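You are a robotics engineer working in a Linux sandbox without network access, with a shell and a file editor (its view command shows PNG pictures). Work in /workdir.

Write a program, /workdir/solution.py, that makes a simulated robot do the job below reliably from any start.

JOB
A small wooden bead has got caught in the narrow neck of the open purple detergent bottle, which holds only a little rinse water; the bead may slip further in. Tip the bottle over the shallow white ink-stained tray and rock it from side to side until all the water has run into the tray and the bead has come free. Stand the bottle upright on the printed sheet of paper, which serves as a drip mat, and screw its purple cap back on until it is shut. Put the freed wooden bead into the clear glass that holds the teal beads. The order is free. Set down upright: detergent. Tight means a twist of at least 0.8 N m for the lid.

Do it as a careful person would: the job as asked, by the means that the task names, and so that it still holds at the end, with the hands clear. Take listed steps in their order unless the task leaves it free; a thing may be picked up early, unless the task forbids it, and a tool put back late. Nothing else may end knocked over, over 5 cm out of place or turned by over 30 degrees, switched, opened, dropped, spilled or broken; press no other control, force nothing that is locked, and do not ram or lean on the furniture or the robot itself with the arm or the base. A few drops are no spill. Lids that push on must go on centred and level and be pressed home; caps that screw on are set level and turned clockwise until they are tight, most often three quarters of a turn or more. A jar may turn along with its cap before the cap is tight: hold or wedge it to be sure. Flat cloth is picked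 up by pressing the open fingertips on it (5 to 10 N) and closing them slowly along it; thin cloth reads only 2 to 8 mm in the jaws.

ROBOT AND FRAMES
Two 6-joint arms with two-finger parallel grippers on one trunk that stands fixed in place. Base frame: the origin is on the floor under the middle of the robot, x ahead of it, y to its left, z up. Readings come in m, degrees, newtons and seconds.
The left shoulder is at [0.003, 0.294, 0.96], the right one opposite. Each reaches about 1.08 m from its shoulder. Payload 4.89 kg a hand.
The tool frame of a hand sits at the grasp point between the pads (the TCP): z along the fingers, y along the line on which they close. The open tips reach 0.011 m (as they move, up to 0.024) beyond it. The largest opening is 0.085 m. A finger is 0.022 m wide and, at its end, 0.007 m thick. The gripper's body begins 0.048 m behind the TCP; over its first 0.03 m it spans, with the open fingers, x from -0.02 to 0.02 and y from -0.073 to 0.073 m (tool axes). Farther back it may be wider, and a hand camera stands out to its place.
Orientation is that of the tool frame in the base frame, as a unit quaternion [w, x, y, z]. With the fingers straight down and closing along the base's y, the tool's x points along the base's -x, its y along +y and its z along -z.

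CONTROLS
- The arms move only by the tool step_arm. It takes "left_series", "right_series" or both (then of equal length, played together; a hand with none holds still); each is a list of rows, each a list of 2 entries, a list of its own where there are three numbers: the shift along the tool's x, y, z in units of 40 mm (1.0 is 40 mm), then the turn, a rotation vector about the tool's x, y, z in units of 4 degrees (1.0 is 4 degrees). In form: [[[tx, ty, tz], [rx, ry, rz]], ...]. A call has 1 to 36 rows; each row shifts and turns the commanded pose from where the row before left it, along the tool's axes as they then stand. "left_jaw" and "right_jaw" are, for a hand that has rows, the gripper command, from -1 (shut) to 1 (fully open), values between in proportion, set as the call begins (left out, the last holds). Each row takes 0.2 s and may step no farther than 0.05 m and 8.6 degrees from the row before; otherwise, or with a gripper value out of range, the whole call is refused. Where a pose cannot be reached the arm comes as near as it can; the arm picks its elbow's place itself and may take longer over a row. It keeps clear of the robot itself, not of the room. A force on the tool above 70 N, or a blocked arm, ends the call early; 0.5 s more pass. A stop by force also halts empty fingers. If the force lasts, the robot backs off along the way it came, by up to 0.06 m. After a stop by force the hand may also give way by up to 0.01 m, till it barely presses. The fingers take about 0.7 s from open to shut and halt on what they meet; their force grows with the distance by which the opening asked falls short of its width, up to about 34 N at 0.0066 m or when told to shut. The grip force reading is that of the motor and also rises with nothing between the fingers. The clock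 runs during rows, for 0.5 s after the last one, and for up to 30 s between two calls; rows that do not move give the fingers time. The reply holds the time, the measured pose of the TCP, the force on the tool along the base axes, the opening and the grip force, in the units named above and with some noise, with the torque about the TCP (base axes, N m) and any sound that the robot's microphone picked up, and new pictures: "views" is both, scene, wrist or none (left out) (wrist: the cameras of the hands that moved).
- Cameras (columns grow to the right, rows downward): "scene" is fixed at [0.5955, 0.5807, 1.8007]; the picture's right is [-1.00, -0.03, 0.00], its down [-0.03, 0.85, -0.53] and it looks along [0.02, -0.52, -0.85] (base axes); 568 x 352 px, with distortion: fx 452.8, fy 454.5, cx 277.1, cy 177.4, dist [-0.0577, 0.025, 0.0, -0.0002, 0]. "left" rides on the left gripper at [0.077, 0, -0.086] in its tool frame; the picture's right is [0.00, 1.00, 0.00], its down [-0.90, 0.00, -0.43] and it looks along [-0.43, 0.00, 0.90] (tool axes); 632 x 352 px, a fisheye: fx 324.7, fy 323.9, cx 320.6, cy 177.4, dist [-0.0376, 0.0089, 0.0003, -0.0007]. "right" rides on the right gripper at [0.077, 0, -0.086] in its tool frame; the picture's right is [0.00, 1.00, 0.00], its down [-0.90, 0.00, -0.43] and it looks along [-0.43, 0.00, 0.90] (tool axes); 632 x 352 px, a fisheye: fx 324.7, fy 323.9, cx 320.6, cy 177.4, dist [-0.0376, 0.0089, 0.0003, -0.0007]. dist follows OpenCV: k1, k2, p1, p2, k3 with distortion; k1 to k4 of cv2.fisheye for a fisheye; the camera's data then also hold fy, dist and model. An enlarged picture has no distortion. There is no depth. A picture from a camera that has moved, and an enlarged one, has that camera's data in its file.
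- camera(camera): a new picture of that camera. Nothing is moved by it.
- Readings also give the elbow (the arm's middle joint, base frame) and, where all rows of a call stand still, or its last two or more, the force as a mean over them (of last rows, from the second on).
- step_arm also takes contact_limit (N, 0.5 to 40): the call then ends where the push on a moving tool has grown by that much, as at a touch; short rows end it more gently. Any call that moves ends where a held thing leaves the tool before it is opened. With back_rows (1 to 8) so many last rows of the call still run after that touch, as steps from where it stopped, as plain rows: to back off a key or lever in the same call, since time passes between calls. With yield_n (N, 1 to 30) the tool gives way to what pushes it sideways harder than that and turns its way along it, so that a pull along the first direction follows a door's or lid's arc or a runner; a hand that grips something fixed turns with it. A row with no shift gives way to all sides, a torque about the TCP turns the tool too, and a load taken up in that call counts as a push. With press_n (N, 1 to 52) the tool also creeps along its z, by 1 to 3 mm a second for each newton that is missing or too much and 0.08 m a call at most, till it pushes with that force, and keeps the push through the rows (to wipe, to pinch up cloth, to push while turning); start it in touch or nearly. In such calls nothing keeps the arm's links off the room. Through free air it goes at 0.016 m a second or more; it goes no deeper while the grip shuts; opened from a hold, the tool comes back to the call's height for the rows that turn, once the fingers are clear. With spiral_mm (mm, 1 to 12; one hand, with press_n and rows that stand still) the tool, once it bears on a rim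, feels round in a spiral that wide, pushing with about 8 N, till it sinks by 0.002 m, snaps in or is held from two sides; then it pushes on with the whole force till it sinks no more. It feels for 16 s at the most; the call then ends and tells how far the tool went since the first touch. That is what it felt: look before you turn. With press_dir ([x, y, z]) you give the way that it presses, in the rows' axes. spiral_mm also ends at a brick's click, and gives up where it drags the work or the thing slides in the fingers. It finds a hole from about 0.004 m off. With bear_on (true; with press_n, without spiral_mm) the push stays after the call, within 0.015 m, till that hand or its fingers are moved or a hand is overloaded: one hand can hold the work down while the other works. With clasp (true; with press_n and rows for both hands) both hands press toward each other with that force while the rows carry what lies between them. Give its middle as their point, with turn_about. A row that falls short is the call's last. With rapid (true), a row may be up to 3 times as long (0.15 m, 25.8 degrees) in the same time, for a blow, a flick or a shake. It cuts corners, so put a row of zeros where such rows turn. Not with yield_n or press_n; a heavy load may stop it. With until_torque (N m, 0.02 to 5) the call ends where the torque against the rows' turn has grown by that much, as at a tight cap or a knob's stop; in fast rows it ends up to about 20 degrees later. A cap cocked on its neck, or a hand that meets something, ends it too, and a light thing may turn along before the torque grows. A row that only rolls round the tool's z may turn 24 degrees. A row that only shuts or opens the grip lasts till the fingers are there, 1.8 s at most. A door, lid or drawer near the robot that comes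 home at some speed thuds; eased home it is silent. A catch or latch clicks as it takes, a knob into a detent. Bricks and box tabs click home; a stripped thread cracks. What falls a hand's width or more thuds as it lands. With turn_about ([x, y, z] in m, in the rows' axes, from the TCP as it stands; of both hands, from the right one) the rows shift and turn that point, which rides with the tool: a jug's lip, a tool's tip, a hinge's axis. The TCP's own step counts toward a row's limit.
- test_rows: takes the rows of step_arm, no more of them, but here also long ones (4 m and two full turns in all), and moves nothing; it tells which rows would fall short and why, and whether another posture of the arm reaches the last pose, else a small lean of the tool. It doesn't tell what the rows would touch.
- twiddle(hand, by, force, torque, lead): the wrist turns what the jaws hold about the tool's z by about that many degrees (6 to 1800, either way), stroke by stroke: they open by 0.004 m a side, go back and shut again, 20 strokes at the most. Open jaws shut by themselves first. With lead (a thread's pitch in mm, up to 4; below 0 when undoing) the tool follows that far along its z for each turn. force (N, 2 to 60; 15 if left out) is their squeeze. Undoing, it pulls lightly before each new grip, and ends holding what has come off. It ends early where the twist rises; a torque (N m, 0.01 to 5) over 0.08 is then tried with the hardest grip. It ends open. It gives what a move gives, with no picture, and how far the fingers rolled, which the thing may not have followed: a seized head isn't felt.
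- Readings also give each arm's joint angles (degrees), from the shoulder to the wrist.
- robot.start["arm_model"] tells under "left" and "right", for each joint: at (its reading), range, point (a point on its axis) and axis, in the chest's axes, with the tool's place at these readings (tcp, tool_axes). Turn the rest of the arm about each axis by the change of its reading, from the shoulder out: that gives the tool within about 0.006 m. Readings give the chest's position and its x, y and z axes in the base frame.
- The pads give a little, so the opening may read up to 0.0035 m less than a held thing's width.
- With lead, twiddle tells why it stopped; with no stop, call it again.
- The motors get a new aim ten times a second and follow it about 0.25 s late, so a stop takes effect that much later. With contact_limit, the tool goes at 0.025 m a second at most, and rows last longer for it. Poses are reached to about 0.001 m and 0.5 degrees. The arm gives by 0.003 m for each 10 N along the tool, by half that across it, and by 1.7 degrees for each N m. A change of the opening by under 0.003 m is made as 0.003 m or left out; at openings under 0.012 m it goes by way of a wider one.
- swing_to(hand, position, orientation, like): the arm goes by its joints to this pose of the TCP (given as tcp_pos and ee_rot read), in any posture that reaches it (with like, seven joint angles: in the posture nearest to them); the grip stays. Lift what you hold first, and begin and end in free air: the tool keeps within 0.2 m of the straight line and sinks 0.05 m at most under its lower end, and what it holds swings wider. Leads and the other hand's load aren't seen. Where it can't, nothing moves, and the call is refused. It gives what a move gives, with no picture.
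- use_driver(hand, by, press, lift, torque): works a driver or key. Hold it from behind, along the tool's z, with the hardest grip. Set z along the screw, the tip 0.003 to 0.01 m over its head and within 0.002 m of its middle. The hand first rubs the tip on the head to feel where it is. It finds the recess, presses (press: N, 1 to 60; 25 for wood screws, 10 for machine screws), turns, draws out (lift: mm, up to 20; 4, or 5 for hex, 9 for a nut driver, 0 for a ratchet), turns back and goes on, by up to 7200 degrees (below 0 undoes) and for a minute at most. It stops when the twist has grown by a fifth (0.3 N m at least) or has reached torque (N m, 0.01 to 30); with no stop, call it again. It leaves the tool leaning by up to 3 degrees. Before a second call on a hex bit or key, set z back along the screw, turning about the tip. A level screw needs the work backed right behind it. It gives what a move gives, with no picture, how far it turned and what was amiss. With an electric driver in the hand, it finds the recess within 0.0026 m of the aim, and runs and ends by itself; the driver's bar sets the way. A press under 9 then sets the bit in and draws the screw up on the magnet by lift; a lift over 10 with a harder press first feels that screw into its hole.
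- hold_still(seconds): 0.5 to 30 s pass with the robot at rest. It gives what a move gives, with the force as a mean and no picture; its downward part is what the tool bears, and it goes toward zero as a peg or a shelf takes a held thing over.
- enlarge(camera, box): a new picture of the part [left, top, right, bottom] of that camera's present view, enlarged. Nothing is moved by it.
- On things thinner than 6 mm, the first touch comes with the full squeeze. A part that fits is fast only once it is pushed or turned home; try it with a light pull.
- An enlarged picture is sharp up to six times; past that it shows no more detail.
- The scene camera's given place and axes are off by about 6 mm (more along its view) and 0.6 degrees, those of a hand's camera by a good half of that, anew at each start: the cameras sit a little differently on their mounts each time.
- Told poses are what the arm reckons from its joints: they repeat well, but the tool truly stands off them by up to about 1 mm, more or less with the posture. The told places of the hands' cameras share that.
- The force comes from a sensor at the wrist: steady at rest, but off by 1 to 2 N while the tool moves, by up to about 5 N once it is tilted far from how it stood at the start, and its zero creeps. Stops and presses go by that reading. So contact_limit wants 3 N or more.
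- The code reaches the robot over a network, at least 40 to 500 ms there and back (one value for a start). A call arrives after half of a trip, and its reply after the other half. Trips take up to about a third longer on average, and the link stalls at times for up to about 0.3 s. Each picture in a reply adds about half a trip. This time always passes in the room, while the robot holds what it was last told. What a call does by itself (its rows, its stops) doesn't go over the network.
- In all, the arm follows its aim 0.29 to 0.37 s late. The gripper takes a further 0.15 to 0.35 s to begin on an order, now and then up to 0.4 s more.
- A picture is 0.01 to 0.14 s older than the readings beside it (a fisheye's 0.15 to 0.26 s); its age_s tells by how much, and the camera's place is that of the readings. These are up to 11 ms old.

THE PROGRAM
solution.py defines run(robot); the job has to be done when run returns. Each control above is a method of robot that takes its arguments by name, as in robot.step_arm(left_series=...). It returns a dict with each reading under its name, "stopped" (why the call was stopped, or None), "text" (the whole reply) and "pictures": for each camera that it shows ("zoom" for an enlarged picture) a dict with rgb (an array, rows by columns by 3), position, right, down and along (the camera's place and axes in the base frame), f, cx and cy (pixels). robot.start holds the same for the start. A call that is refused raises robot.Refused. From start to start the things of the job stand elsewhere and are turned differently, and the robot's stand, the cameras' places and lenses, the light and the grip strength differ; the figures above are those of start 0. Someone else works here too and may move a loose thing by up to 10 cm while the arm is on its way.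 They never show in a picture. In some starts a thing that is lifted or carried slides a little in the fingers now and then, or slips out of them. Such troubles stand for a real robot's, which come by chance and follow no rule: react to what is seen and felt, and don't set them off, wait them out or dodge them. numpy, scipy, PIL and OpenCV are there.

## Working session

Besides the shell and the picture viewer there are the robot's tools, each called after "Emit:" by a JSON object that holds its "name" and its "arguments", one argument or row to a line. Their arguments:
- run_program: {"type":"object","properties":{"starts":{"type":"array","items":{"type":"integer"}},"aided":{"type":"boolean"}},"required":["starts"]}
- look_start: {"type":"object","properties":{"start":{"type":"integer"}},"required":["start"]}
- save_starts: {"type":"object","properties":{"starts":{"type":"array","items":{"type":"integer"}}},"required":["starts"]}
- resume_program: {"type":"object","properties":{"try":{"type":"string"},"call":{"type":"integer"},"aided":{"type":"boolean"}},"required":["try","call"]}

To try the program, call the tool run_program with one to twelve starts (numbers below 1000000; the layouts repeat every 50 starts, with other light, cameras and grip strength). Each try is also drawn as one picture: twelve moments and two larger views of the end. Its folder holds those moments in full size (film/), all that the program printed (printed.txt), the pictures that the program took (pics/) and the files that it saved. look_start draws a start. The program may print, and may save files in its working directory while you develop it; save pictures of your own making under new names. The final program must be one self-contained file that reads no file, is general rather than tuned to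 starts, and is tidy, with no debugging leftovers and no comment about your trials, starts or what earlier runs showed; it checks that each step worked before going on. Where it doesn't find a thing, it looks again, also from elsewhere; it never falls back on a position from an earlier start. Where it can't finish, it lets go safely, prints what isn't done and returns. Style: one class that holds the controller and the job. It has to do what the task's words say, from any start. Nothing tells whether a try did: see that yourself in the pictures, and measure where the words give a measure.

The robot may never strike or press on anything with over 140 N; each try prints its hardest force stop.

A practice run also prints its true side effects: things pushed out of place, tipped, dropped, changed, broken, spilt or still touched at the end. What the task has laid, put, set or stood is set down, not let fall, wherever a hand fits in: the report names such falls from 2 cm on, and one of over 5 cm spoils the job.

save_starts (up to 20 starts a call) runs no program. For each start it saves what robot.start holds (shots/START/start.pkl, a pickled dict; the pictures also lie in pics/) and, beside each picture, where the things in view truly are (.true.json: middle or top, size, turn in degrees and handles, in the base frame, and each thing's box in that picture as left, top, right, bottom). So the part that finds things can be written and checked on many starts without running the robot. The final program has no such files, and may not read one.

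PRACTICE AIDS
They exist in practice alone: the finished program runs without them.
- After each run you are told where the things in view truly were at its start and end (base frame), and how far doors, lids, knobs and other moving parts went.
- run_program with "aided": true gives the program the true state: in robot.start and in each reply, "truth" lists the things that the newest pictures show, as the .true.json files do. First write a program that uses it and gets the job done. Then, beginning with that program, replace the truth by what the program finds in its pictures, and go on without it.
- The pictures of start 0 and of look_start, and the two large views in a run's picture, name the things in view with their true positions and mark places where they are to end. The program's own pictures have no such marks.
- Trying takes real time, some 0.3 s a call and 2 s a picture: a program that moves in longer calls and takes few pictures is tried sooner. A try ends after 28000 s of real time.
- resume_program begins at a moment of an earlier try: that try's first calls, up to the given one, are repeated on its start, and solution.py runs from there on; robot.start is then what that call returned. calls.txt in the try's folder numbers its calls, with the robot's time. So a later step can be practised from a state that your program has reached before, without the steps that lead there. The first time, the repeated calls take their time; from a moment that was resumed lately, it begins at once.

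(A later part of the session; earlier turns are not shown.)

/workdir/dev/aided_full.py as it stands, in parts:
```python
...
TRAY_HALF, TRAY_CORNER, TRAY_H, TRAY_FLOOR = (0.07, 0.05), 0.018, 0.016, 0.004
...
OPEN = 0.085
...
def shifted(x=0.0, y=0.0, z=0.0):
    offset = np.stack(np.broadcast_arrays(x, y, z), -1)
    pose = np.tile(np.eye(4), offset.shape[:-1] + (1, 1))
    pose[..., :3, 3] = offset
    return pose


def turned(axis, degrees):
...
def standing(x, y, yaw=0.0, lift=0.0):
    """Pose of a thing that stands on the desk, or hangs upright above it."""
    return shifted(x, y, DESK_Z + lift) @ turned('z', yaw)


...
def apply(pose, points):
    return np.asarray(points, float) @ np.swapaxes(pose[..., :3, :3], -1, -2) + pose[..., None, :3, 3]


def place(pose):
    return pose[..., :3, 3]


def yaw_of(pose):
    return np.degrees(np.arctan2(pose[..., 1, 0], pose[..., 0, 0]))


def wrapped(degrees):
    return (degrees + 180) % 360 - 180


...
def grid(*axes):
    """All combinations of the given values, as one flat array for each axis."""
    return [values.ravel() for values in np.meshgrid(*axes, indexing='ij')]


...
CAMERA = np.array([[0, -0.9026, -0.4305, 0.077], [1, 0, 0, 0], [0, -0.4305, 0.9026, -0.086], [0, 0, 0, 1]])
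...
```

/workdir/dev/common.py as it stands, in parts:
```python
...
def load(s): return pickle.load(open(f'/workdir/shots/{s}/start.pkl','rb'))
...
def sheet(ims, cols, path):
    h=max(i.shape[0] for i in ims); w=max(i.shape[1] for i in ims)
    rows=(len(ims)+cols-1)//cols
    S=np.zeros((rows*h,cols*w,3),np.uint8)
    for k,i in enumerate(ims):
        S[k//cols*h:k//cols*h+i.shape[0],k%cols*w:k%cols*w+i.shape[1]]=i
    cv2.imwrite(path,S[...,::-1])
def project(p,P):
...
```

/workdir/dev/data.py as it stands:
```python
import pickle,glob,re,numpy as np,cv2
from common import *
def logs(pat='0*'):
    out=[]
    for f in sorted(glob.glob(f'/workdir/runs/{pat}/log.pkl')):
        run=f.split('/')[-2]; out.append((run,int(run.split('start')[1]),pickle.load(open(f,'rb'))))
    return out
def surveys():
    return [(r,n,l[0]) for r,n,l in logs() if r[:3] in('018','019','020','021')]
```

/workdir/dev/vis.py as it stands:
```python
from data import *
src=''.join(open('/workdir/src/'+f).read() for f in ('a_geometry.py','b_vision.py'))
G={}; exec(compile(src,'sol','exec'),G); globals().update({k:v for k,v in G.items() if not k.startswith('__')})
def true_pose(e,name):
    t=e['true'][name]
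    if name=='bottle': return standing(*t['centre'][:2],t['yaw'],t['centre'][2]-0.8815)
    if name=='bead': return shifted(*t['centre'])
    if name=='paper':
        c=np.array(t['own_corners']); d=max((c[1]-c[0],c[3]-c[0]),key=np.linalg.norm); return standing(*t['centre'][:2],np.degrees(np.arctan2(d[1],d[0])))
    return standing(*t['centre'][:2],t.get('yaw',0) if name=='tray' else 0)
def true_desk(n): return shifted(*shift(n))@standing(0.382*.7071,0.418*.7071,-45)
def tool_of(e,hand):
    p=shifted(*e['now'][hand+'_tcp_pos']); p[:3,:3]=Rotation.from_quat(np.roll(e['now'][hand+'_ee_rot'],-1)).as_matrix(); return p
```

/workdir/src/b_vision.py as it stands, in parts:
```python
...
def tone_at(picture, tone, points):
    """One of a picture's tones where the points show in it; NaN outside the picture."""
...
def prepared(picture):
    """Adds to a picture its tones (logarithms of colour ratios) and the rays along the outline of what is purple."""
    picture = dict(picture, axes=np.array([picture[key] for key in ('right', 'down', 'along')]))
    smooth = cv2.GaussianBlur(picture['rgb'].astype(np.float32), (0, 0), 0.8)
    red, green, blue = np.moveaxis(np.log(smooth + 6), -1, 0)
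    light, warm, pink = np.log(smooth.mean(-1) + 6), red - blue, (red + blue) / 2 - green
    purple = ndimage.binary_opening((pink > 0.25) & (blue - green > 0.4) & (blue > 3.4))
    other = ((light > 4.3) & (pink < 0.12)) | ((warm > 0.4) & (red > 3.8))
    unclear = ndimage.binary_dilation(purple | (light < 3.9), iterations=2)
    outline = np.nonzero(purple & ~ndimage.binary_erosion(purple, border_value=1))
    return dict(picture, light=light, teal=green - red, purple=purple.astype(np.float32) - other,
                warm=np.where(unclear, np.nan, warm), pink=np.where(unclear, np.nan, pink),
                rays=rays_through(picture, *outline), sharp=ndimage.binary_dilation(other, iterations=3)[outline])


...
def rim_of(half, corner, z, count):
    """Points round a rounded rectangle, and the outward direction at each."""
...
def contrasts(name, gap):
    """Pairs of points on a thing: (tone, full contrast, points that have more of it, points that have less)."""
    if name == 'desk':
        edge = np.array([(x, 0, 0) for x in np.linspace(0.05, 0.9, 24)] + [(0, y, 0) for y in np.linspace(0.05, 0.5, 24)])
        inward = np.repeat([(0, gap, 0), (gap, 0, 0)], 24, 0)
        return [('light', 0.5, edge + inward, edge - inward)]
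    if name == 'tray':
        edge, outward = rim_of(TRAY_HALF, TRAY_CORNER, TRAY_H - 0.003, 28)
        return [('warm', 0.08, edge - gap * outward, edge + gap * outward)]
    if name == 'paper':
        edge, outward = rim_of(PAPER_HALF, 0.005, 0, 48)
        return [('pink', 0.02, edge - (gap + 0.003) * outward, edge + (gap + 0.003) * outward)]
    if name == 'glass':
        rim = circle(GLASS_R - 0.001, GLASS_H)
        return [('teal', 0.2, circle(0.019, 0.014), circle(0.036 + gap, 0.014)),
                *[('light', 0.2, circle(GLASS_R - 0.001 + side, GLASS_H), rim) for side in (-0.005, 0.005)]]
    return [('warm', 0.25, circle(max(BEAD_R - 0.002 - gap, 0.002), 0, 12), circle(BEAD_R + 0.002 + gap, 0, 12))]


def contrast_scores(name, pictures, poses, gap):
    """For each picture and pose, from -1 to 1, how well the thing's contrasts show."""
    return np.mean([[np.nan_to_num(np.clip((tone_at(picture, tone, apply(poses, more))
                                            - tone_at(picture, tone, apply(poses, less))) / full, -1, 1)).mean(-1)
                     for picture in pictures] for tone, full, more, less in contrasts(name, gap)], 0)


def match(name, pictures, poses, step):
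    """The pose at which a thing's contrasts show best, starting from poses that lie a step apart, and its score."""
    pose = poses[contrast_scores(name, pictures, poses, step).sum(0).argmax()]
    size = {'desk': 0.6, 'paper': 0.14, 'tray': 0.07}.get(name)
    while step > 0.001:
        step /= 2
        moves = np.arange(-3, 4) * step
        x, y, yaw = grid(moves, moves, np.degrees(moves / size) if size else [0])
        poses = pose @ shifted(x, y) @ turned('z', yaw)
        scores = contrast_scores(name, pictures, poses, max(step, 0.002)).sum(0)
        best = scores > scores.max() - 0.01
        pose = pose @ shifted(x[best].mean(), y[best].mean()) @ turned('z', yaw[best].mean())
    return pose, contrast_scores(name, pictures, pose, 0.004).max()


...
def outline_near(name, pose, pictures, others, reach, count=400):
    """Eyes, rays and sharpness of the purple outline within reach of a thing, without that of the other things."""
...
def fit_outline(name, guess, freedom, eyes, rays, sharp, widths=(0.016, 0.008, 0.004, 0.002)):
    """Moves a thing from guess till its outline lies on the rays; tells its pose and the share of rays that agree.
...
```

View /workdir/view/a.png

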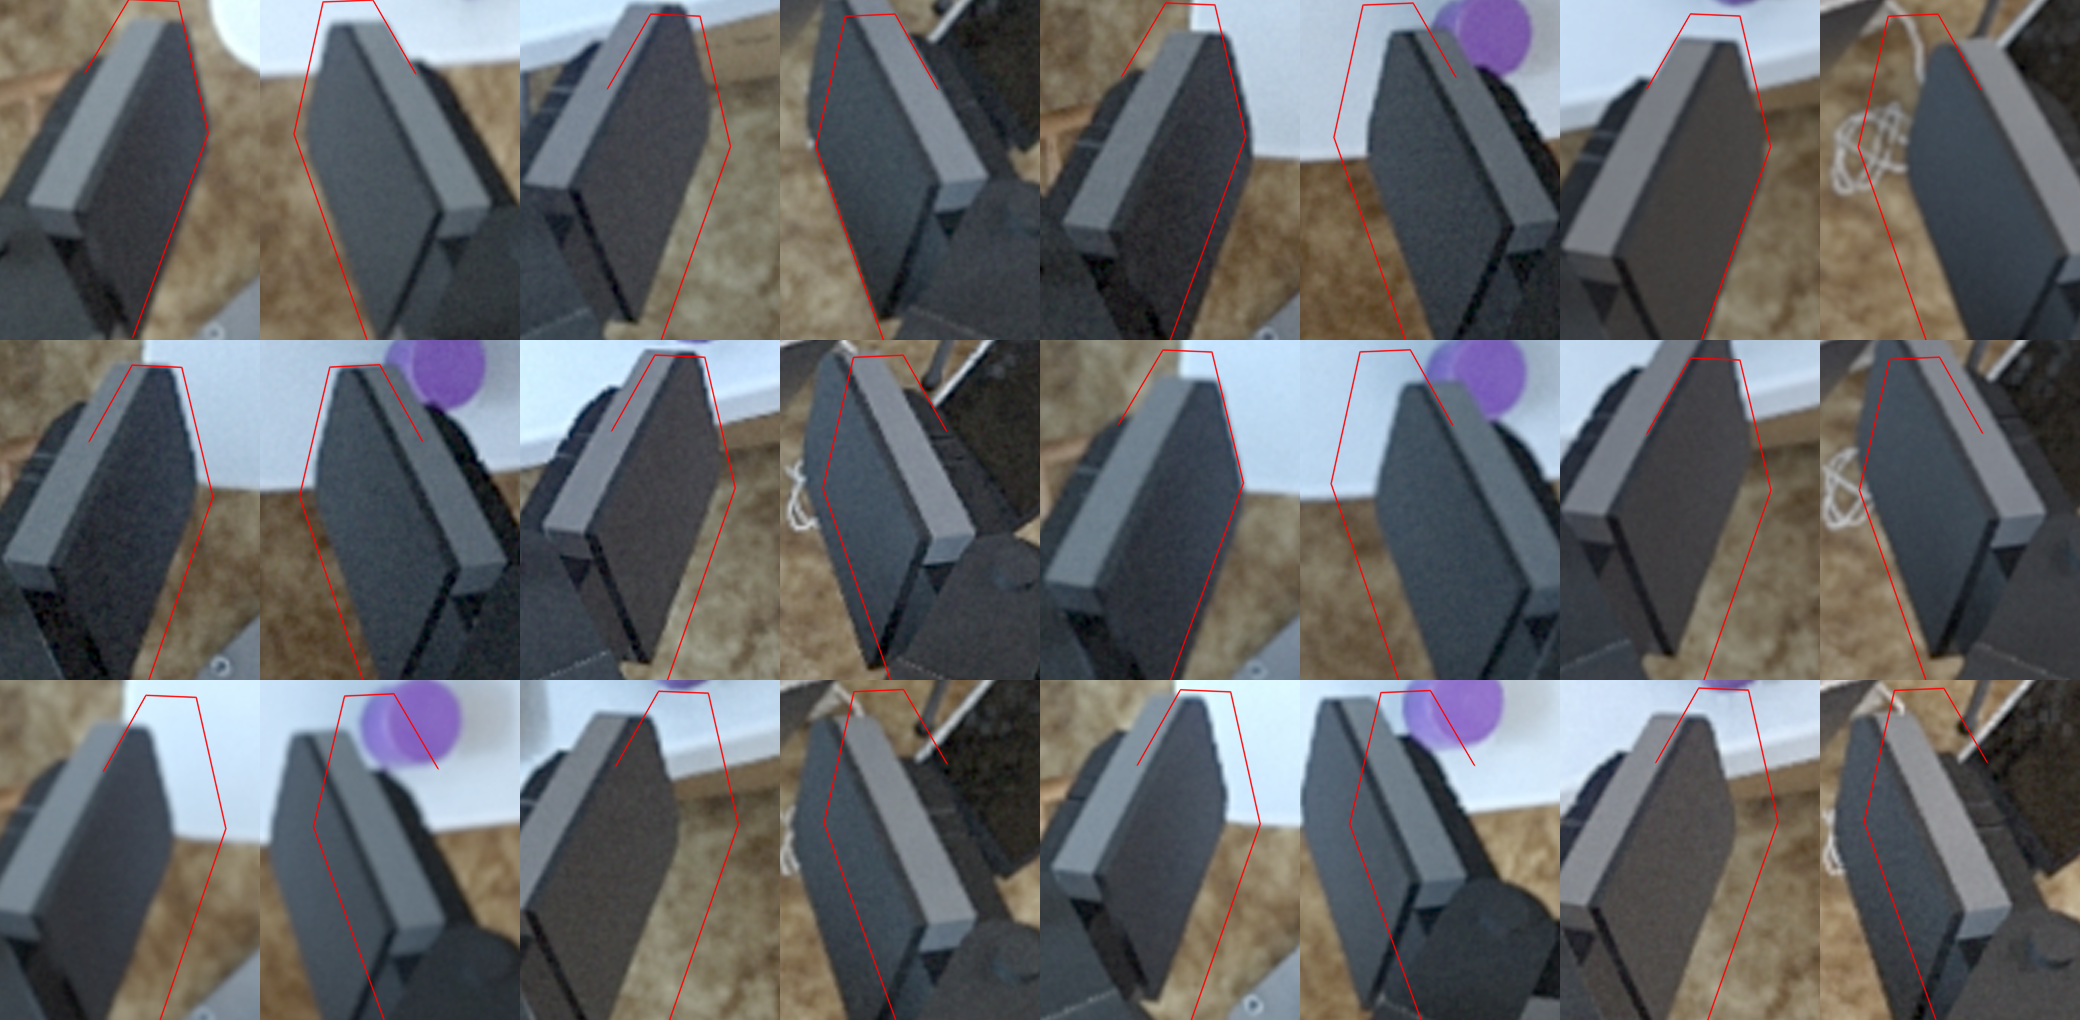

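```bash
cd /workdir && python3 - <<'E'
s=open('src/b_vision.py').read()
s=s.replace("""    if name == 'desk':
""","""    if name == 'fingers':
        corners = np.array([(-0.011, 0, -0.024), (-0.011, 0, 0.0105), (0.011, 0, 0.0105), (0.011, 0.0065, 0.0105),
                            (0.011, 0.0065, 0.003)]) + (0, OPEN / 2, 0)
        edge = np.concatenate([np.linspace(a, b, 8)[1:-1] for a, b in zip(corners, corners[1:])])
        outward = gap / 3 * np.repeat([(-0.7, -0.7, 0), (0, -0.8, 0.6), (0.5, 0, 0.8), (0.4, 0.9, 0)], 6, 0)
        return [('red', 0.8, (edge + outward) * side, (edge - outward) * side) for side in ((1, 1, 1), (1, -1, 1))]
    if name == 'desk':
""")
s=s.replace("light=light, teal","light=light, red=red, teal")
s=s.replace("""    while step > 0.001:
        step /= 2
        moves = np.arange(-3, 4) * step
        x, y, yaw = grid(moves, moves, np.degrees(moves / size) if size else [0])
        poses = pose @ shifted(x, y) @ turned('z', yaw)
        scores = contrast_scores(name, pictures, poses, max(step, 0.002)).sum(0)
        best = scores > scores.max() - 0.01
        pose = pose @ shifted(x[best].mean(), y[best].mean()) @ turned('z', yaw[best].mean())
""","""    while step > 0.0005:
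        step /= 2
        moves = np.arange(-3, 4) * step
        options = np.array(grid(moves, moves, moves if name == 'fingers' else [0], np.degrees(moves / size) if size else [0]))
        scores = contrast_scores(name, pictures, pose @ shifted(*options[:3]) @ turned('z', options[3]), max(step, 0.002)).sum(0)
        best = options[:, scores > scores.max() - 0.01].mean(1)
        pose = pose @ shifted(*best[:3]) @ turned('z', best[3])
""")
open('src/b_vision.py','w').write(s)
E
cd dev && cat >> vis.py <<'E'
def err(T,P,sym=360):
    d=(place(P)-place(T))*1000; return [d[0],d[1],(wrapped(yaw_of(P)-yaw_of(T))+sym/2)%sym-sym/2]
def calib(e,c):
    p=prepared(e['shots'][c]); T=tool_of(e,c); m=np.arange(-.009,.0091,.0015)
    P,s=match('fingers',[p],T@shifted(*grid(m,m,m)),.004)
    return p['axes']@(place(T)-place(P)),s,place(np.linalg.inv(T)@P)
def pictured(e,c,cal):
    p=prepared(e['shots'][c]); p['position']=p['position']+cal[c]@p['axes']; return p
def report(R):
    for k,v in R.items():
        v=np.array(v); print(k,len(v),'mean',v[:,1:].mean(0),'std',v[:,1:].std(0),'min score',v[:,-1].min().round(1),'worst',*v[np.argsort(-np.hypot(v[:,1],v[:,2]))[:3]])
np.set_printoptions(suppress=True,precision=1,linewidth=190,floatmode='fixed')
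E
cat > ev1.py <<'E'
from vis import *
import time
R={}; t0=time.time()
for r,n,e in surveys():
    cal={}
    for c in ('left','right'):
        cal[c],s,d=calib(e,c); R.setdefault(c,[]).append([n,*d*1000,s*10])
    pics=[pictured(e,c,cal) for c in ('left','right')]
    x,y,yaw=grid(np.arange(-.15,.25,.02),np.arange(-.15,.2,.02),np.arange(-8,9,2))
    desk,s=match('desk',pics,standing(.27,.295,-45)@shifted(x,y)@turned('z',yaw),.02)
    R.setdefault('desk',[]).append([n,*err(true_desk(n),desk),s*10])
    for name,step,yaws,sym in (('tray',.01,np.arange(0,180,15),180),('glass',.008,[0],1e-9),('paper',.016,np.arange(0,180,10),180)):
        x,y,yaw=grid(np.arange(-.053,.05,step),np.arange(-.054,.05,step),yaws)
        for k in (0,1):
            P,s=match(name,pics[k:k+1],true_pose(e,name)@shifted(x,y)@turned('z',yaw),step)
            R.setdefault(name+str(k),[]).append([n,*err(true_pose(e,name),P,sym),s*10])
print(time.time()-t0); report(R)
E
python3 ev1.py
```

```text
18.69482922554016
left 40 mean [-0.6 -0.3 -1.3  8.2] std [2.1 2.5 3.1 0.6] min score 5.9 worst [20.0 -2.5 -7.0 -2.8  8.2] [26.0 -2.5 -6.0  3.5  8.8] [16.0 -4.0 -3.5 -2.5  8.3]
right 40 mean [-0.5 -0.6 -1.1  6.6] std [2.9 2.1 4.2 0.6] min score 3.9 worst [ 7.0 -9.8  1.5 -2.3  3.9] [30.0 -7.0 -1.0  9.0  7.1] [20.0  1.0 -6.5 -5.5  7.5]
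desk 40 mean [ 0.7  1.0 -0.0  9.0] std [2.2 2.3 0.2 0.4] min score 8.4 worst [20.0 -4.6  5.7 -0.2  9.0] [26.0  0.4  6.1  0.0  8.9] [19.0  3.2  5.0 -0.6  9.1]
tray0 40 mean [ 0.7  0.5 -0.1  9.6] std [2.5 2.1 0.6 0.6] min score 7.5 worst [38.0  6.9 -1.0  0.7  7.5] [34.0  5.5 -3.7  0.9  8.6] [ 9.0 -5.0  3.8 -0.4 10.0]
tray1 40 mean [ 0.0 -2.9  0.2  8.7] std [3.2 4.9 1.5 0.6] min score 6.9 worst [12.0 -3.7 10.7 -0.2  8.1] [ 37.0   2.2 -10.7  -0.8   9.3] [22.0 -4.1 -9.3  0.5  7.1]
glass0 40 mean [0.5 1.2 0.0 8.7] std [1.8 2.0 0.0 0.9] min score 6.1 worst [26.0  0.5  6.8  0.0  9.0] [17.0  4.6  2.1  0.0  7.3] [38.0  2.8  3.6  0.0  9.0]
glass1 40 mean [1.7 2.0 0.0 5.9] std [3.4 7.0 0.0 1.3] min score 3.8 worst [ 2.0  9.1 26.6  0.0  3.8] [19.0  0.4 13.7  0.0  6.2] [ 24.0   2.7 -13.4   0.0   4.2]
paper0 40 mean [-0.6  2.2  2.2  6.2] std [ 9.3  4.4 13.8  1.5] min score 2.8 worst [  8.0 -49.5  11.3  88.3   2.8] [34.0 15.5 -7.7 -0.0  4.4] [ 20.0 -11.8   4.7  -0.2   7.6]
paper1 40 mean [4.0 1.3 2.2 8.3] std [ 9.3  5.2 13.9  1.3] min score 2.6 worst [ 14.0  58.9 -17.9  88.9   2.6] [ 22.0  -3.0 -19.4   4.7   3.9] [7.0 7.2 7.7 0.2 8.0]
```

```bash
cd /workdir/dev && cat > ev2.py <<'E'
from vis import *
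for r,n,l in logs('01[89]*')[:9]:
  for c in ('left','right'):
    out=[]
    for i,e in enumerate(l):
        if c in (e['cameras'] if i else ('left','right')) and e['now'][c+'_grip_width']>.084:
            cal,s,d=calib(e,c); out.append(np.array([*cal*1000,s*10]))
    print(n,c,*sorted(out,key=lambda o:-o[3])[:6])
E
python3 ev2.py
```

```text
18 left [0.5 3.7 2.6 9.3] [1.5 0.9 1.5 9.1] [-2.5  2.1  2.6  9.0] [1.0 1.3 2.5 8.9] [-2.5  2.7  2.4  8.7] [1.5 1.6 2.4 8.5]
18 right [ 1.0 -0.8  6.3  8.6] [ 1.5 -0.7  5.5  8.3] [ 3.5 -2.2  0.8  6.5] [ 3.3 -2.3  0.2  6.4] [ 3.0 -2.6  0.7  6.2] [ 3.5 -2.3  0.3  6.0]
21 left [-0.0 -0.9  1.8  9.0] [-0.5 -1.1  1.1  8.7] [ 2.0 -3.3  1.2  8.6] [ 1.0 -3.8 -0.2  7.9] [ 1.0 -2.7 -4.3  6.4] [ 3.0 -6.4 -3.5  5.9]
21 right [4.5 0.6 4.5 7.3] [4.5 0.5 4.7 6.9] [4.5 0.4 4.3 6.7] [4.5 0.5 4.7 6.6]
3 left [-4.5 -2.4  2.7  8.4] [-4.0 -1.9  1.2  8.1] [-5.0 -2.4  1.8  7.9] [-3.5 -0.5  1.1  6.9] [-2.0 -2.3 -4.1  5.8] [-6.5 -3.1 -5.1  5.8]
3 right [-0.5 -2.4  5.0  8.5] [-1.0 -2.6  5.4  8.3] [-1.0 -3.0  4.5  6.5] [ 1.5 -3.7 -1.2  6.4] [ 1.5 -3.7 -0.9  6.3] [ 1.0 -3.7 -0.1  5.9]
7 left [-2.7  0.6  3.3  9.1] [-4.3 -2.0  2.3  7.6] [-5.0 -0.5  4.5  7.4] [-4.5 -0.4  3.1  6.6] [-4.8  0.4  2.4  5.9] [  4.5  -5.0 -17.9   5.7]
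7 right [-1.0 -4.3  3.2  8.4] [-1.5 -4.2  3.0  8.2] [-1.4 -3.3  1.8  6.2] [ 0.5 -5.9 -3.4  4.7] [-1.7 -1.0  1.0  4.7] [-1.5 -9.8 -2.2  3.9]
1 left [ 0.0 -0.6  4.3  9.1] [ 0.0 -0.2  3.8  8.7] [-0.5 -0.9  3.7  8.3] [-1.5 -1.7  4.0  7.0] [-3.5 -2.9 -1.6  6.9] [ 0.5 -4.2  0.8  6.3]
1 right [-1.5  0.2  0.7  8.4] [-1.5  0.3  0.4  7.2] [-1.5  0.3 -0.1  6.5] [-1.3  0.5 -0.3  5.7] [ 0.3 -0.8 -5.2  4.8] [ 0.3 -0.8 -5.9  4.8]
10 left [ 5.5 -1.3  2.7  9.3] [ 5.2 -1.2  3.3  9.2] [2.2 0.6 2.8 7.8] [3.5 1.2 2.2 7.7] [5.5 0.7 3.1 7.7] [ 4.5 -1.6  2.3  7.3]
10 right [ 1.5 -1.1 -4.7  9.2] [ 2.0 -1.3 -4.8  7.7] [ 1.5  1.0 -5.2  6.8] [ 1.5  1.0 -5.1  6.5] [ 1.5  0.8 -4.8  6.3] [ 1.5  1.1 -5.3  5.9]
11 left [-0.5 -2.5  3.5  8.8] [-0.5 -2.6  2.1  8.3] [ 2.5 -4.5 -2.2  7.6] [-1.0 -2.4  5.0  7.4] [ 2.7 -4.7 -2.7  6.7] [ 0.8 -3.5  1.6  6.7]
11 right [ 0.7 -0.4  1.3  8.7] [ 0.5 -0.5  1.1  8.1] [ 0.5 -0.5  1.1  6.8] [ 2.5 -1.6 -4.9  5.9] [ 2.5 -1.5 -4.9  5.9] [ 2.5 -1.7 -5.8  5.5]
12 left [-0.2  0.1  4.5  7.6] [ 1.0 -0.4  2.0  7.3] [ 2.5  1.3 -1.6  6.8] [ 5.0 -0.8 -1.8  6.2] [ 2.0 -0.3  2.8  6.1] [ 0.6 -0.1  4.1  6.1]
12 right [ 0.5  3.5 -5.0  9.1] [ 0.5  4.0 -5.0  8.5] [ 0.5  3.7 -5.4  7.4] [ 0.5  3.5 -4.6  6.9] [ 0.8  4.5 -5.1  6.2] [  3.0   2.9 -10.8   6.1]
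13 left [-1.0 -1.8  1.9  8.2] [-2.0 -2.6 -6.2  7.4] [-1.5 -1.4 -0.6  7.4] [-2.0 -2.7 -6.0  7.4] [-3.0 -3.1 -5.1  6.9] [-1.0 -1.5 -0.3  6.7]
13 right [2.0 2.8 0.9 8.0] [ 2.7  2.1 -0.1  7.0] [1.5 2.1 2.1 6.8] [2.5 2.1 0.2 6.7] [ 2.5  1.7 -0.0  6.6] [ 2.8  2.1 -0.4  6.6]
```

```bash
cd /workdir/dev && cat > ev2.py <<'E'
from vis import *
np.set_printoptions(precision=2)
for r,n,l in logs('018*')[:2]:
  for c in ('left','right'):
    for i,e in enumerate(l):
        if c in (e['cameras'] if i else ('left','right')):
            p=prepared(e['shots'][c]); T=tool_of(e,c); C=np.eye(4); C[:3,:3]=p['axes'].T; C[:3,3]=p['position']
            D=np.linalg.inv(T@CAMERA)@C
            cal,s,d=calib(e,c) if e['now'][c+'_grip_width']>.084 else (np.zeros(3),0,0)
            print(n,c,i,place(D)*1000,Rotation.from_matrix(D[:3,:3]).as_rotvec(degrees=True),'cal',cal*1000,round(s,2),'sum',place(D)*1000+cal*1000)
E
python3 ev2.py
```

```text
18 left 0 [-1.98  0.83 -0.14] [-0.03  0.04  0.00] cal [1.50 1.61 2.43] 0.85 sum [-0.48  2.44  2.30]
18 left 1 [-1.54  1.21  0.01] [-0.06 -0.03  0.03] cal [1.00 1.27 2.55] 0.89 sum [-0.54  2.49  2.56]
18 left 2 [ 0.43 -1.02 -1.13] [ 0.10 -0.13  0.02] cal [-2.71  2.66 -3.27] 0.55 sum [-2.27  1.64 -4.40]
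18 left 3 [ 0.43 -1.02 -1.13] [ 0.10 -0.13  0.02] cal [-3.01  2.61 -3.92] 0.6 sum [-2.57  1.58 -5.05]
18 left 4 [ 2.09  0.60 -0.32] [ 0.05 -0.03  0.10] cal [-2.49  2.07  2.65] 0.9 sum [-0.40  2.67  2.32]
18 left 5 [ 2.17  0.13 -0.43] [ 0.07 -0.01 -0.03] cal [-2.50  2.73  2.41] 0.87 sum [-0.33  2.86  1.97]
18 left 6 [0.68 2.12 0.41] [0.06 0.11 0.02] cal [0.00 0.00 0.00] 0 sum [0.68 2.12 0.41]
18 left 7 [-1.08  1.97  0.63] [-0.10  0.01  0.03] cal [0.00 0.00 0.00] 0 sum [-1.08  1.97  0.63]
18 left 8 [-0.95 -1.01 -1.36] [ 0.09 -0.07 -0.02] cal [0.50 3.74 2.61] 0.93 sum [-0.44  2.73  1.25]
18 left 9 [-1.71  1.40 -0.46] [-0.13 -0.05  0.04] cal [1.50 0.92 1.55] 0.91 sum [-0.21  2.31  1.09]
18 left 10 [ 0.12 -1.71 -0.14] [0.09 0.07 0.06] cal [-0.50  4.49  1.03] 0.6 sum [-0.38  2.79  0.89]
18 left 12 [ 1.44 -0.83 -0.37] [ 0.20 -0.05  0.12] cal [0.00 0.00 0.00] 0 sum [ 1.44 -0.83 -0.37]
18 left 14 [ 1.93 -0.67 -0.30] [ 0.04 -0.03  0.11] cal [0.00 0.00 0.00] 0 sum [ 1.93 -0.67 -0.30]
18 left 15 [ 1.69 -0.44 -0.30] [ 0.03 -0.03  0.11] cal [0.00 0.00 0.00] 0 sum [ 1.69 -0.44 -0.30]
18 right 0 [-0.33  0.23 -0.42] [-0.18  0.02  0.08] cal [ 3.50 -2.23  0.78] 0.65 sum [ 3.16 -2.00  0.36]
18 right 1 [-0.87 -0.03 -0.42] [-0.10  0.16  0.15] cal [ 1.48 -0.69  5.49] 0.83 sum [ 0.61 -0.73  5.07]
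18 right 5 [-0.43  0.44 -0.37] [-0.03  0.03  0.05] cal [ 3.33 -2.31  0.19] 0.64 sum [ 2.90 -1.87 -0.17]
18 right 6 [-0.65  0.57 -0.44] [ 0.01 -0.01  0.05] cal [ 3.50 -2.35  0.27] 0.6 sum [ 2.85 -1.78 -0.17]
18 right 9 [-0.43  0.33 -0.45] [0.04 0.03 0.03] cal [ 1.00 -0.77  6.28] 0.86 sum [ 0.57 -0.44  5.83]
18 right 13 [-0.26  0.69 -0.64] [-0.04  0.00 -0.03] cal [ 3.00 -2.56  0.72] 0.62 sum [ 2.74 -1.87  0.08]
21 left 0 [-0.78  1.54 -0.33] [ 0.04 -0.10  0.04] cal [ 2.00 -3.33  1.18] 0.86 sum [ 1.22 -1.79  0.85]
21 left 1 [-0.40 -0.81 -1.51] [-0.03 -0.01  0.08] cal [  6.49  -4.70 -12.22] 0.52 sum [  6.09  -5.51 -13.72]
21 left 2 [0.22 1.53 0.31] [-0.09  0.02  0.02] cal [ 1.00 -3.81 -0.16] 0.79 sum [ 1.22 -2.27  0.15]
21 left 3 [-1.69 -0.38 -0.59] [ 0.07  0.01 -0.04] cal [ 1.00 -2.73 -4.34] 0.64 sum [-0.69 -3.12 -4.93]
21 left 4 [-1.74 -0.25 -0.58] [ 0.07  0.02 -0.04] cal [ 3.00 -6.42 -3.49] 0.59 sum [ 1.27 -6.67 -4.07]
21 left 5 [ 1.31 -0.59 -0.53] [0.04 0.09 0.03] cal [-0.50 -1.10  1.14] 0.87 sum [ 0.81 -1.68  0.61]
21 left 6 [ 1.27 -1.01 -0.56] [-0.00  0.03  0.02] cal [-0.00 -0.86  1.81] 0.9 sum [ 1.26 -1.88  1.24]
21 right 0 [ 0.29  0.39 -0.25] [-0.05 -0.11  0.05] cal [4.51 0.63 4.45] 0.73 sum [4.80 1.03 4.21]
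21 right 1 [ 0.29  0.45 -0.17] [-0.05 -0.11  0.05] cal [4.51 0.41 4.34] 0.67 sum [4.80 0.86 4.18]
21 right 2 [-0.03  0.33 -0.63] [-0.09 -0.01  0.09] cal [4.50 0.52 4.69] 0.66 sum [4.47 0.85 4.05]
21 right 6 [ 0.22  0.69 -0.33] [ 0.02 -0.15  0.00] cal [4.51 0.54 4.67] 0.69 sum [4.74 1.22 4.34]
```

```bash
cd /workdir/dev && python3 - <<'E'
s=open('vis.py').read()
a=s.index('def calib'); b=s.index('def report')
s=s[:a]+'''def pictured(e,c,cal):
    p=prepared(e['shots'][c]); T=tool_of(e,c)
    if c in cal: p['position']=place(T)+cal[c][1]@p['axes']
    if e['now'][c+'_grip_width']>.084:
        m=np.arange(-.009,.0091,.0015)
        P,s=match('fingers',[p],T@shifted(*grid(m,m,m)),.004)
        if s>cal.get(c,[.75])[0]:
            cal[c]=(s,p['axes']@(p['position']-place(P))); p['position']=place(T)+cal[c][1]@p['axes']
    return p
def entries(pat='01[89]*'):
    for r,n,l in logs(pat):
        cal={}
        for i,e in enumerate(l):
            yield n,i,e,{c:pictured(e,c,cal) for c in (e['cameras'] if i else ('left','right')) if c!='scene'}
'''+s[b:]
open('vis.py','w').write(s)
E
cat > ev3.py <<'E'
from vis import *
import time
R={}; t0=time.time(); rng=np.random.default_rng(0); B=[]
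for n,i,e,pics in entries():
    name=e['name']
    if i==0 or not pics: continue
    if name=='cap' and 'name' not in e['true']['cap']: T=standing(*e['true']['cap']['centre'][:2])
    else: T=true_pose(e,name)
    if name in('tray','glass','paper','bead'):
        step={'tray':.01,'glass':.008,'paper':.016,'bead':.004}[name]
        x,y,yaw=grid(np.arange(-.053,.05,step),np.arange(-.054,.05,step),np.arange(4,180,10) if name in('tray','paper') else [0])
        p=list(pics.values())[:1]
        P,s=match(name,p,T@shifted(x,y)@turned('z',yaw),step)
        key=name+'_'+e['cameras'][0]+('_held' if e['held']['right'] else '')+('_in' if name=='bead' and place(T)[2]>.76 else '')
        R.setdefault(key,[]).append([n+i/100,*err(T,P,180),s*10])
        if name=='bead': B.append(p[0]['axes']@(place(P)-place(T))*1000)
    elif name in ('bottle','cap') and not (name=='bottle' and e['held']['right']):
        others={}
        if name=='cap': others['bottle']=true_pose(e,'bottle')
        elif e['held']['left']: others['cap']=tool_of(e,'left')@np.linalg.inv(e['held']['left'][1])
        elif 'cap' in e['at']: others['cap']=e['at']['cap']
        else: others['cap']=T@shifted(z=.247)
        guess=T@shifted(*rng.normal(0,.008,2))@turned('z',rng.normal(0,6))
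        for cs in [[c] for c in pics]+([list(pics)] if len(pics)>1 else []):
            O=outline_near(name,guess,[pics[c] for c in cs],others,.03)
            if not len(O[0]): print('none',n,i,cs); continue
            P,s=fit_outline(name,guess,np.array([.05,.05,0,0,0,30]),*O)
            key=name+'_'+''.join(c[0] for c in e['cameras'])+'_'+'+'.join(cs)+('_capheld' if e['held']['left'] else '')
            R.setdefault(key,[]).append([n+i/100,*err(T,P,360 if name=='bottle' else 1e-9),s*10])
np.set_printoptions(precision=2)
print(time.time()-t0); report(dict(sorted(R.items()))); print(np.mean(B,0),np.std(B,0))
E
python3 ev3.py
```

```text
none 14 9 ['left']
none 14 9 ['right']
none 14 9 ['left', 'right']
42.0893235206604
bead_left 19 mean [-0.20 -0.58  0.00  9.53] std [1.04 1.06 0.00 0.67] min score 7.5 worst [11.17 -0.37 -2.76  0.00  9.99] [ 9.14 -2.25 -1.58  0.00 10.00] [ 7.13 -0.57 -2.67  0.00  9.73]
bead_left_in 12 mean [-0.17 -0.73  0.00  8.78] std [2.66 3.27 0.00 2.17] min score 2.1 worst [10.17  6.75 -8.25  0.00  2.05] [12.17  1.00 -4.90  0.00  9.17] [13.17 -1.81  3.72  0.00 10.00]
bottle_lr_left 14 mean [-0.00 -1.49 -0.27  8.79] std [2.05 2.47 1.29 0.92] min score 6.2 worst [15.01 -2.39 -7.13 -4.28  8.69] [13.01  4.64  1.21  0.11  9.67] [ 3.01  3.22  2.89 -1.11  9.48]
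bottle_lr_left+right 14 mean [-0.30 -0.46 -0.89  7.21] std [1.96 2.61 1.03 0.89] min score 5.1 worst [15.01 -1.77 -4.79 -3.55  7.75] [ 6.01  1.95 -4.62 -0.06  6.84] [ 3.01  2.81  3.41 -1.29  8.78]
bottle_lr_right 14 mean [ 4.30  5.09 -0.11  7.53] std [4.18 4.49 1.73 1.10] min score 4.8 worst [12.01  9.87 12.58 -2.27  7.95] [ 2.01 10.01  9.77 -0.41  5.97] [13.01  5.96 12.50  4.19  7.08]
bottle_rl_left 30 mean [-0.23 -1.09  0.17  8.22] std [1.87 2.14 1.13 1.11] min score 5.7 worst [ 9.11  4.83 -6.05 -3.02  5.67] [ 3.10  1.84 -4.51 -1.71  7.32] [ 7.10  0.73 -4.78 -1.97  7.28]
bottle_rl_left_capheld 15 mean [-1.31 -0.99  0.43  8.64] std [1.11 1.18 1.24 1.05] min score 6.7 worst [ 4.08 -1.22 -3.59 -1.79  6.69] [ 2.08 -2.51 -2.36 -0.48  7.20] [11.08 -3.21  0.15 -1.26  7.98]
bottle_rl_right 30 mean [1.53 1.35 0.10 8.60] std [1.51 1.17 0.92 0.56] min score 7.1 worst [9.02 7.21 0.14 0.53 7.93] [13.02  2.27  4.25  1.73  7.59] [21.02 -2.02  3.91  0.53  8.10]
bottle_rl_right+left 30 mean [-0.30  0.15 -0.12  8.05] std [1.44 0.95 1.50 0.64] min score 6.7 worst [12.11 -3.40 -1.78 -1.87  8.06] [13.02 -2.98 -1.03 -0.04  7.05] [ 7.10 -2.71  0.52  2.00  7.23]
bottle_rl_right+left_capheld 15 mean [-0.73 -0.50  0.65  7.70] std [0.93 0.91 1.65 0.62] min score 6.5 worst [ 4.08 -2.82 -1.34 -2.45  6.46] [ 2.08 -1.77 -2.33 -0.38  7.10] [15.08 -1.87 -1.08  2.22  7.45]
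bottle_rl_right_capheld 15 mean [1.95 1.75 0.33 7.92] std [1.79 1.13 1.29 0.45] min score 6.8 worst [ 9.08  7.35  0.83 -0.59  8.31] [13.08  2.89  4.54  2.58  7.37] [1.08 3.78 2.05 2.98 6.77]
cap_l_left 16 mean [-0.79  1.37 -0.00  7.71] std [2.10 2.88 0.00 0.98] min score 6.5 worst [ 4.06  3.67 -5.49 -0.00  6.51] [ 9.06 -2.34  6.12 -0.00  7.48] [13.06  1.33  4.84 -0.00  6.77]
cap_lr_left 16 mean [-0.18 -0.83 -0.00  7.75] std [3.97 2.96 0.00 0.63] min score 6.4 worst [ 4.07  1.69 -6.31 -0.00  6.36] [15.07 -5.18 -2.70  0.00  7.89] [ 1.07  4.83  2.52 -0.00  8.03]
cap_lr_left+right 16 mean [-0.09 -0.19 -0.00  7.33] std [3.87 2.51 0.00 0.55] min score 6.3 worst [13.07  2.76  4.73  0.00  7.59] [1.07 4.46 3.01 0.00 8.09] [ 7.06 -5.04 -0.81 -0.00  7.04]
cap_lr_right 16 mean [1.76 3.91 0.00 7.11] std [3.67 3.94 0.00 0.47] min score 6.1 worst [ 4.07  1.28 11.92  0.00  7.46] [ 1.07 11.04  0.95 -0.00  7.67] [ 9.07  6.56 -6.13  0.00  6.27]
glass_left 12 mean [-0.92  0.25  0.00  7.66] std [1.08 1.14 0.00 0.62] min score 6.5 worst [15.16 -3.00  0.00  0.00  6.97] [ 9.16 -2.25 -1.00  0.00  6.80] [13.16  1.00  2.00  0.00  7.89]
glass_right 12 mean [2.49 3.17 0.00 5.38] std [ 5.18 10.99  0.00  1.91] min score 2.7 worst [ 2.15  9.73 26.62  0.00  3.72] [ 4.15 -6.25 19.00  0.00  3.15] [12.15 -0.21 15.66  0.00  4.25]
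paper_left_held 14 mean [-0.75 -1.60  0.18  7.77] std [3.10 9.52 0.46 0.72] min score 5.3 worst [  6.10  -5.88 -35.03   0.00   5.31] [ 9.10 -6.88 -1.26  0.19  8.15] [10.10  4.26  3.17  0.24  8.08]
tray_left 19 mean [ 1.01 -0.48 -4.77  8.45] std [ 5.64  3.06 19.75  1.23] min score 4.8 worst [  4.12  23.84   6.90 -88.53   4.82] [ 10.12   5.58 -10.55   0.23   7.29] [ 9.12 -2.37 -3.08 -0.53  9.67]
tray_left_held 32 mean [ 0.63 -3.64 -6.58  7.67] std [10.67  8.57 24.48  1.83] min score 3.9 worst [ 12.03  14.53 -44.17 -75.58   3.92] [  8.03  44.78 -12.18  32.84   4.16] [  3.03 -25.36  -6.37 -84.47   4.71]
[-0.47 -0.36 -0.17] [1.53 2.20 1.05]
```

```bash
cd /workdir/dev && cat > v7.py <<'E'
from vis import *
ims=[]
for n,i,e,pics in entries():
    if e['name']=='tray':
        T=true_pose(e,'tray'); p=pics['left']
        x,y,yaw=grid(np.arange(-.053,.05,.01),np.arange(-.054,.05,.01),np.arange(4,180,10))
        P,s=match('tray',[p],T@shifted(x,y)@turned('z',yaw),.01); er=err(T,P,180)
        if np.hypot(*er[:2])>5 or s<.6:
            im=p['rgb'].copy(); w=np.nan_to_num(p['warm'],nan=-9); w=np.repeat(np.clip(128+(w+.22)*600,0,255).astype(np.uint8)[...,None],3,2)
            for Q,col in((P,(255,0,0)),):
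                uv=project(p,apply(Q,rim_of(TRAY_HALF,TRAY_CORNER,TRAY_H,28)[0])); cv2.polylines(w,[uv.astype(np.int32)],True,col)
            c=project(p,place(T)).astype(int); c=np.clip(c,(130,120),(632-130,352-120))
            a=np.hstack([v[c[1]-120:c[1]+120,c[0]-130:c[0]+130] for v in (im,w)]); cv2.putText(a,f"{n} {i} {s:.2f} {np.round(er)}",(3,14),0,0.5,(255,0,0),1); ims.append(a)
sheet(ims,4,'/workdir/view/a.png')
E
python3 v7.py
```

```text
(no output)
```

View /workdir/view/a.png

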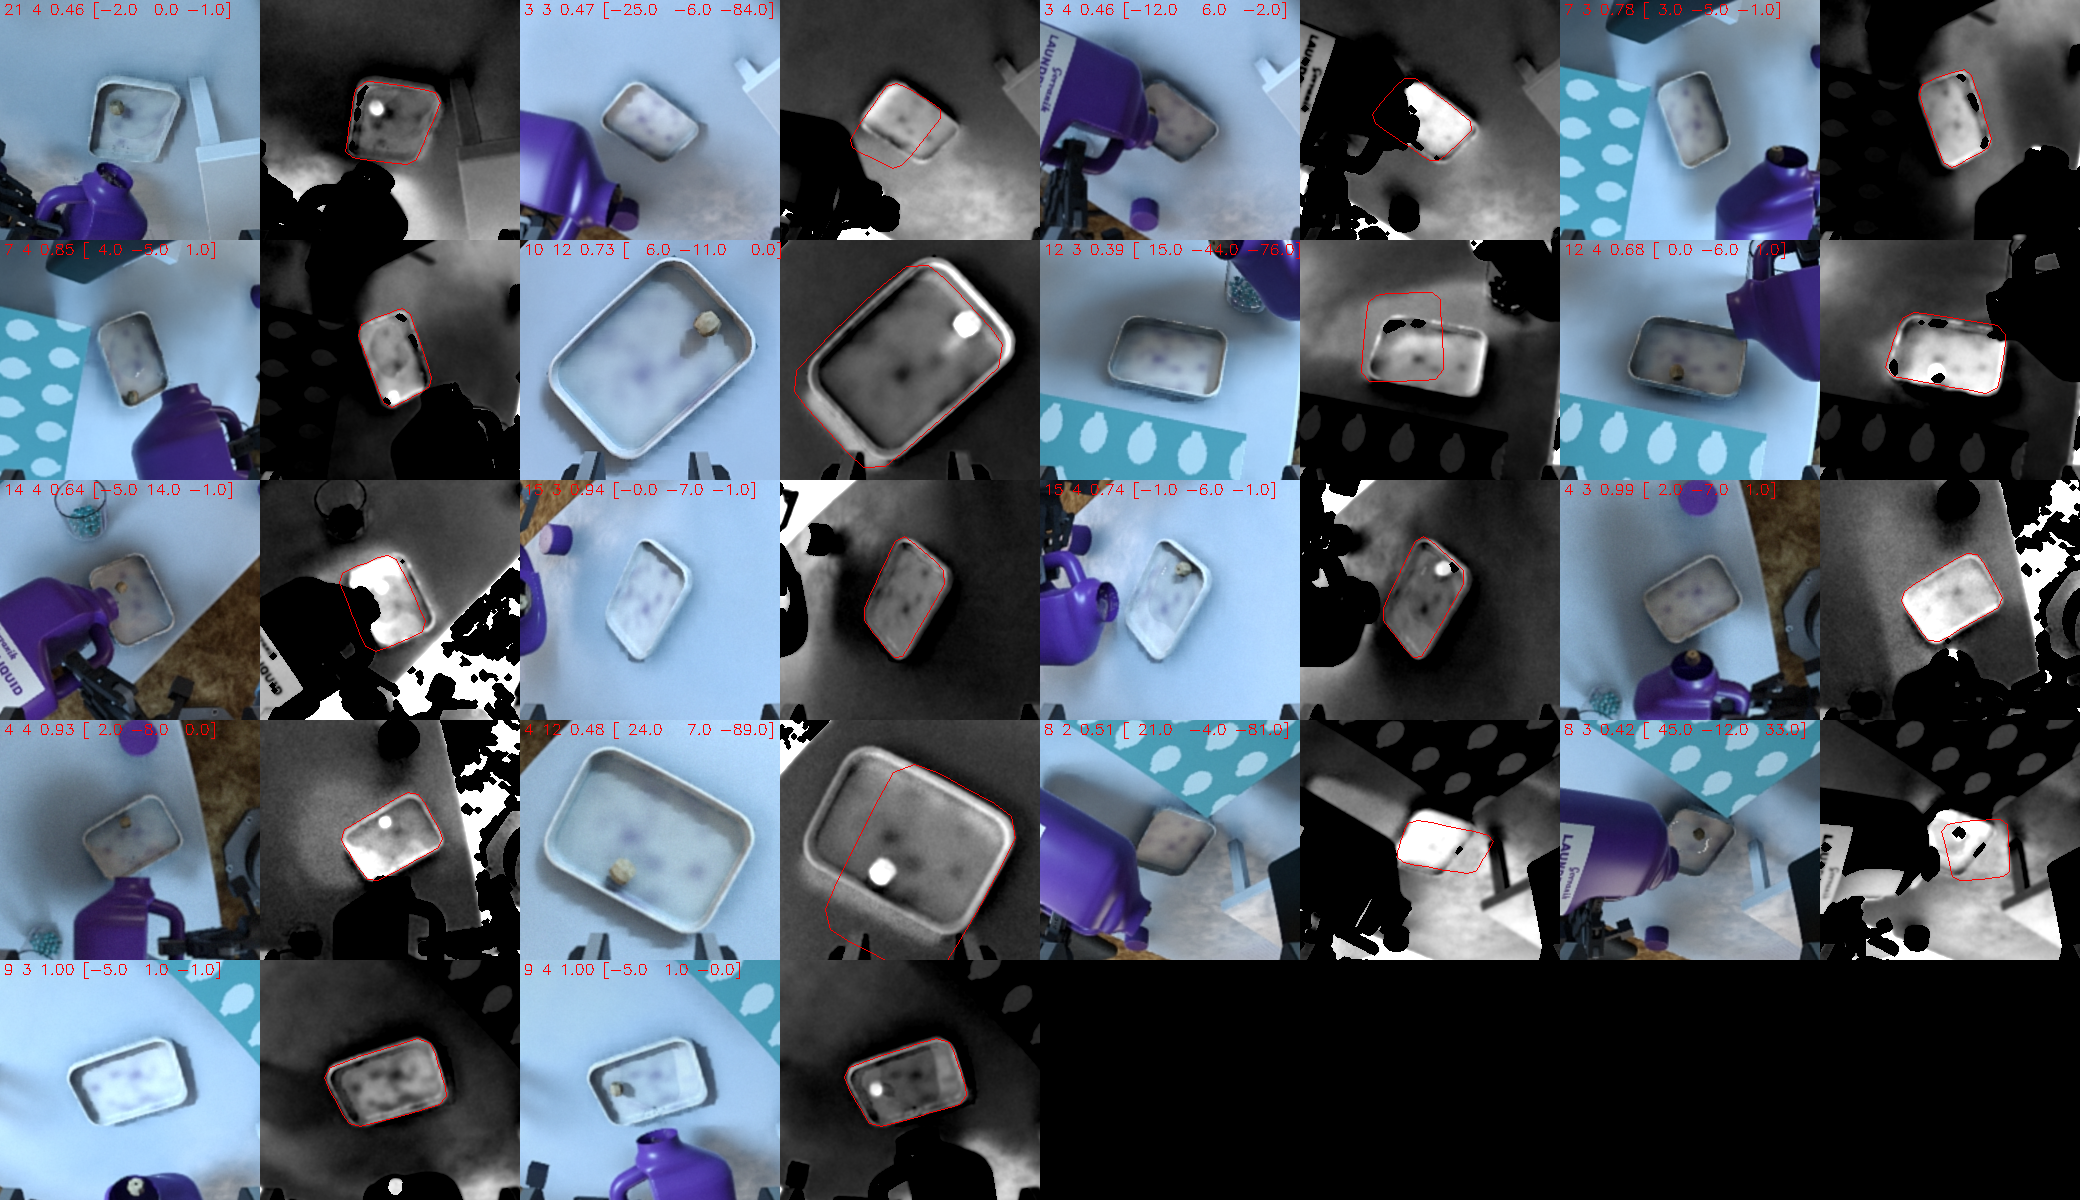

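```bash
cd /workdir/dev && cat > cache.py <<'E'
from vis import *
# corrected camera places for every logged picture
out=[]
for n,i,e,pics in entries(sys.argv[1] if len(__import__('sys').argv)>1 else '0[12]*') if False else entries('0[12]*'):
    e=dict(e); e['shots']={c:dict(e['shots'][c],position=p['position']) for c,p in pics.items()}
    out.append((n,i,e))
pickle.dump(out,open('cache.pkl','wb'))
E
sed -i 's/^for n,i,e,pics in .*/for n,i,e,pics in entries("0[12]*"):/' cache.py; python3 cache.py; cat >> vis.py <<'E'
def cached(): return pickle.load(open('/workdir/dev/cache.pkl','rb'))
E
cat > v8.py <<'E'
from vis import *
edge,out=rim_of(TRAY_HALF,TRAY_CORNER,TRAY_H,200); off=np.arange(-.022,.015,.0005)
ims=[]
for n,i,e in cached():
    if e['name']=='tray' and not e['held']['right'] or (e['name']=='tray' and n in(3,8,12)):
        p=prepared(e['shots']['left']); P=apply(true_pose(e,'tray'),(edge[None]+off[:,None,None]*out[None]).reshape(-1,3)).reshape(len(off),-1,3)
        L=tone_at(p,'light',P); W=tone_at(p,'warm',P)
        g=lambda x,s:np.repeat(np.nan_to_num(np.clip(128+(x-np.nanmedian(x))*s,0,255)).astype(np.uint8)[...,None],3,2)
        a=cv2.resize(np.vstack([g(L,300),g(W,700)]),None,fx=2,fy=1.5); a[66,::8]=(255,0,0); a[66+111,::8]=(255,0,0); cv2.putText(a,f"{n} {i}",(3,14),0,0.5,(255,0,0),1); ims.append(np.pad(a,((2,2),(2,2),(0,0))))
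sheet(ims[:20],5,'/workdir/view/a.png')
E
python3 v8.py
```

```text
(no output)
```

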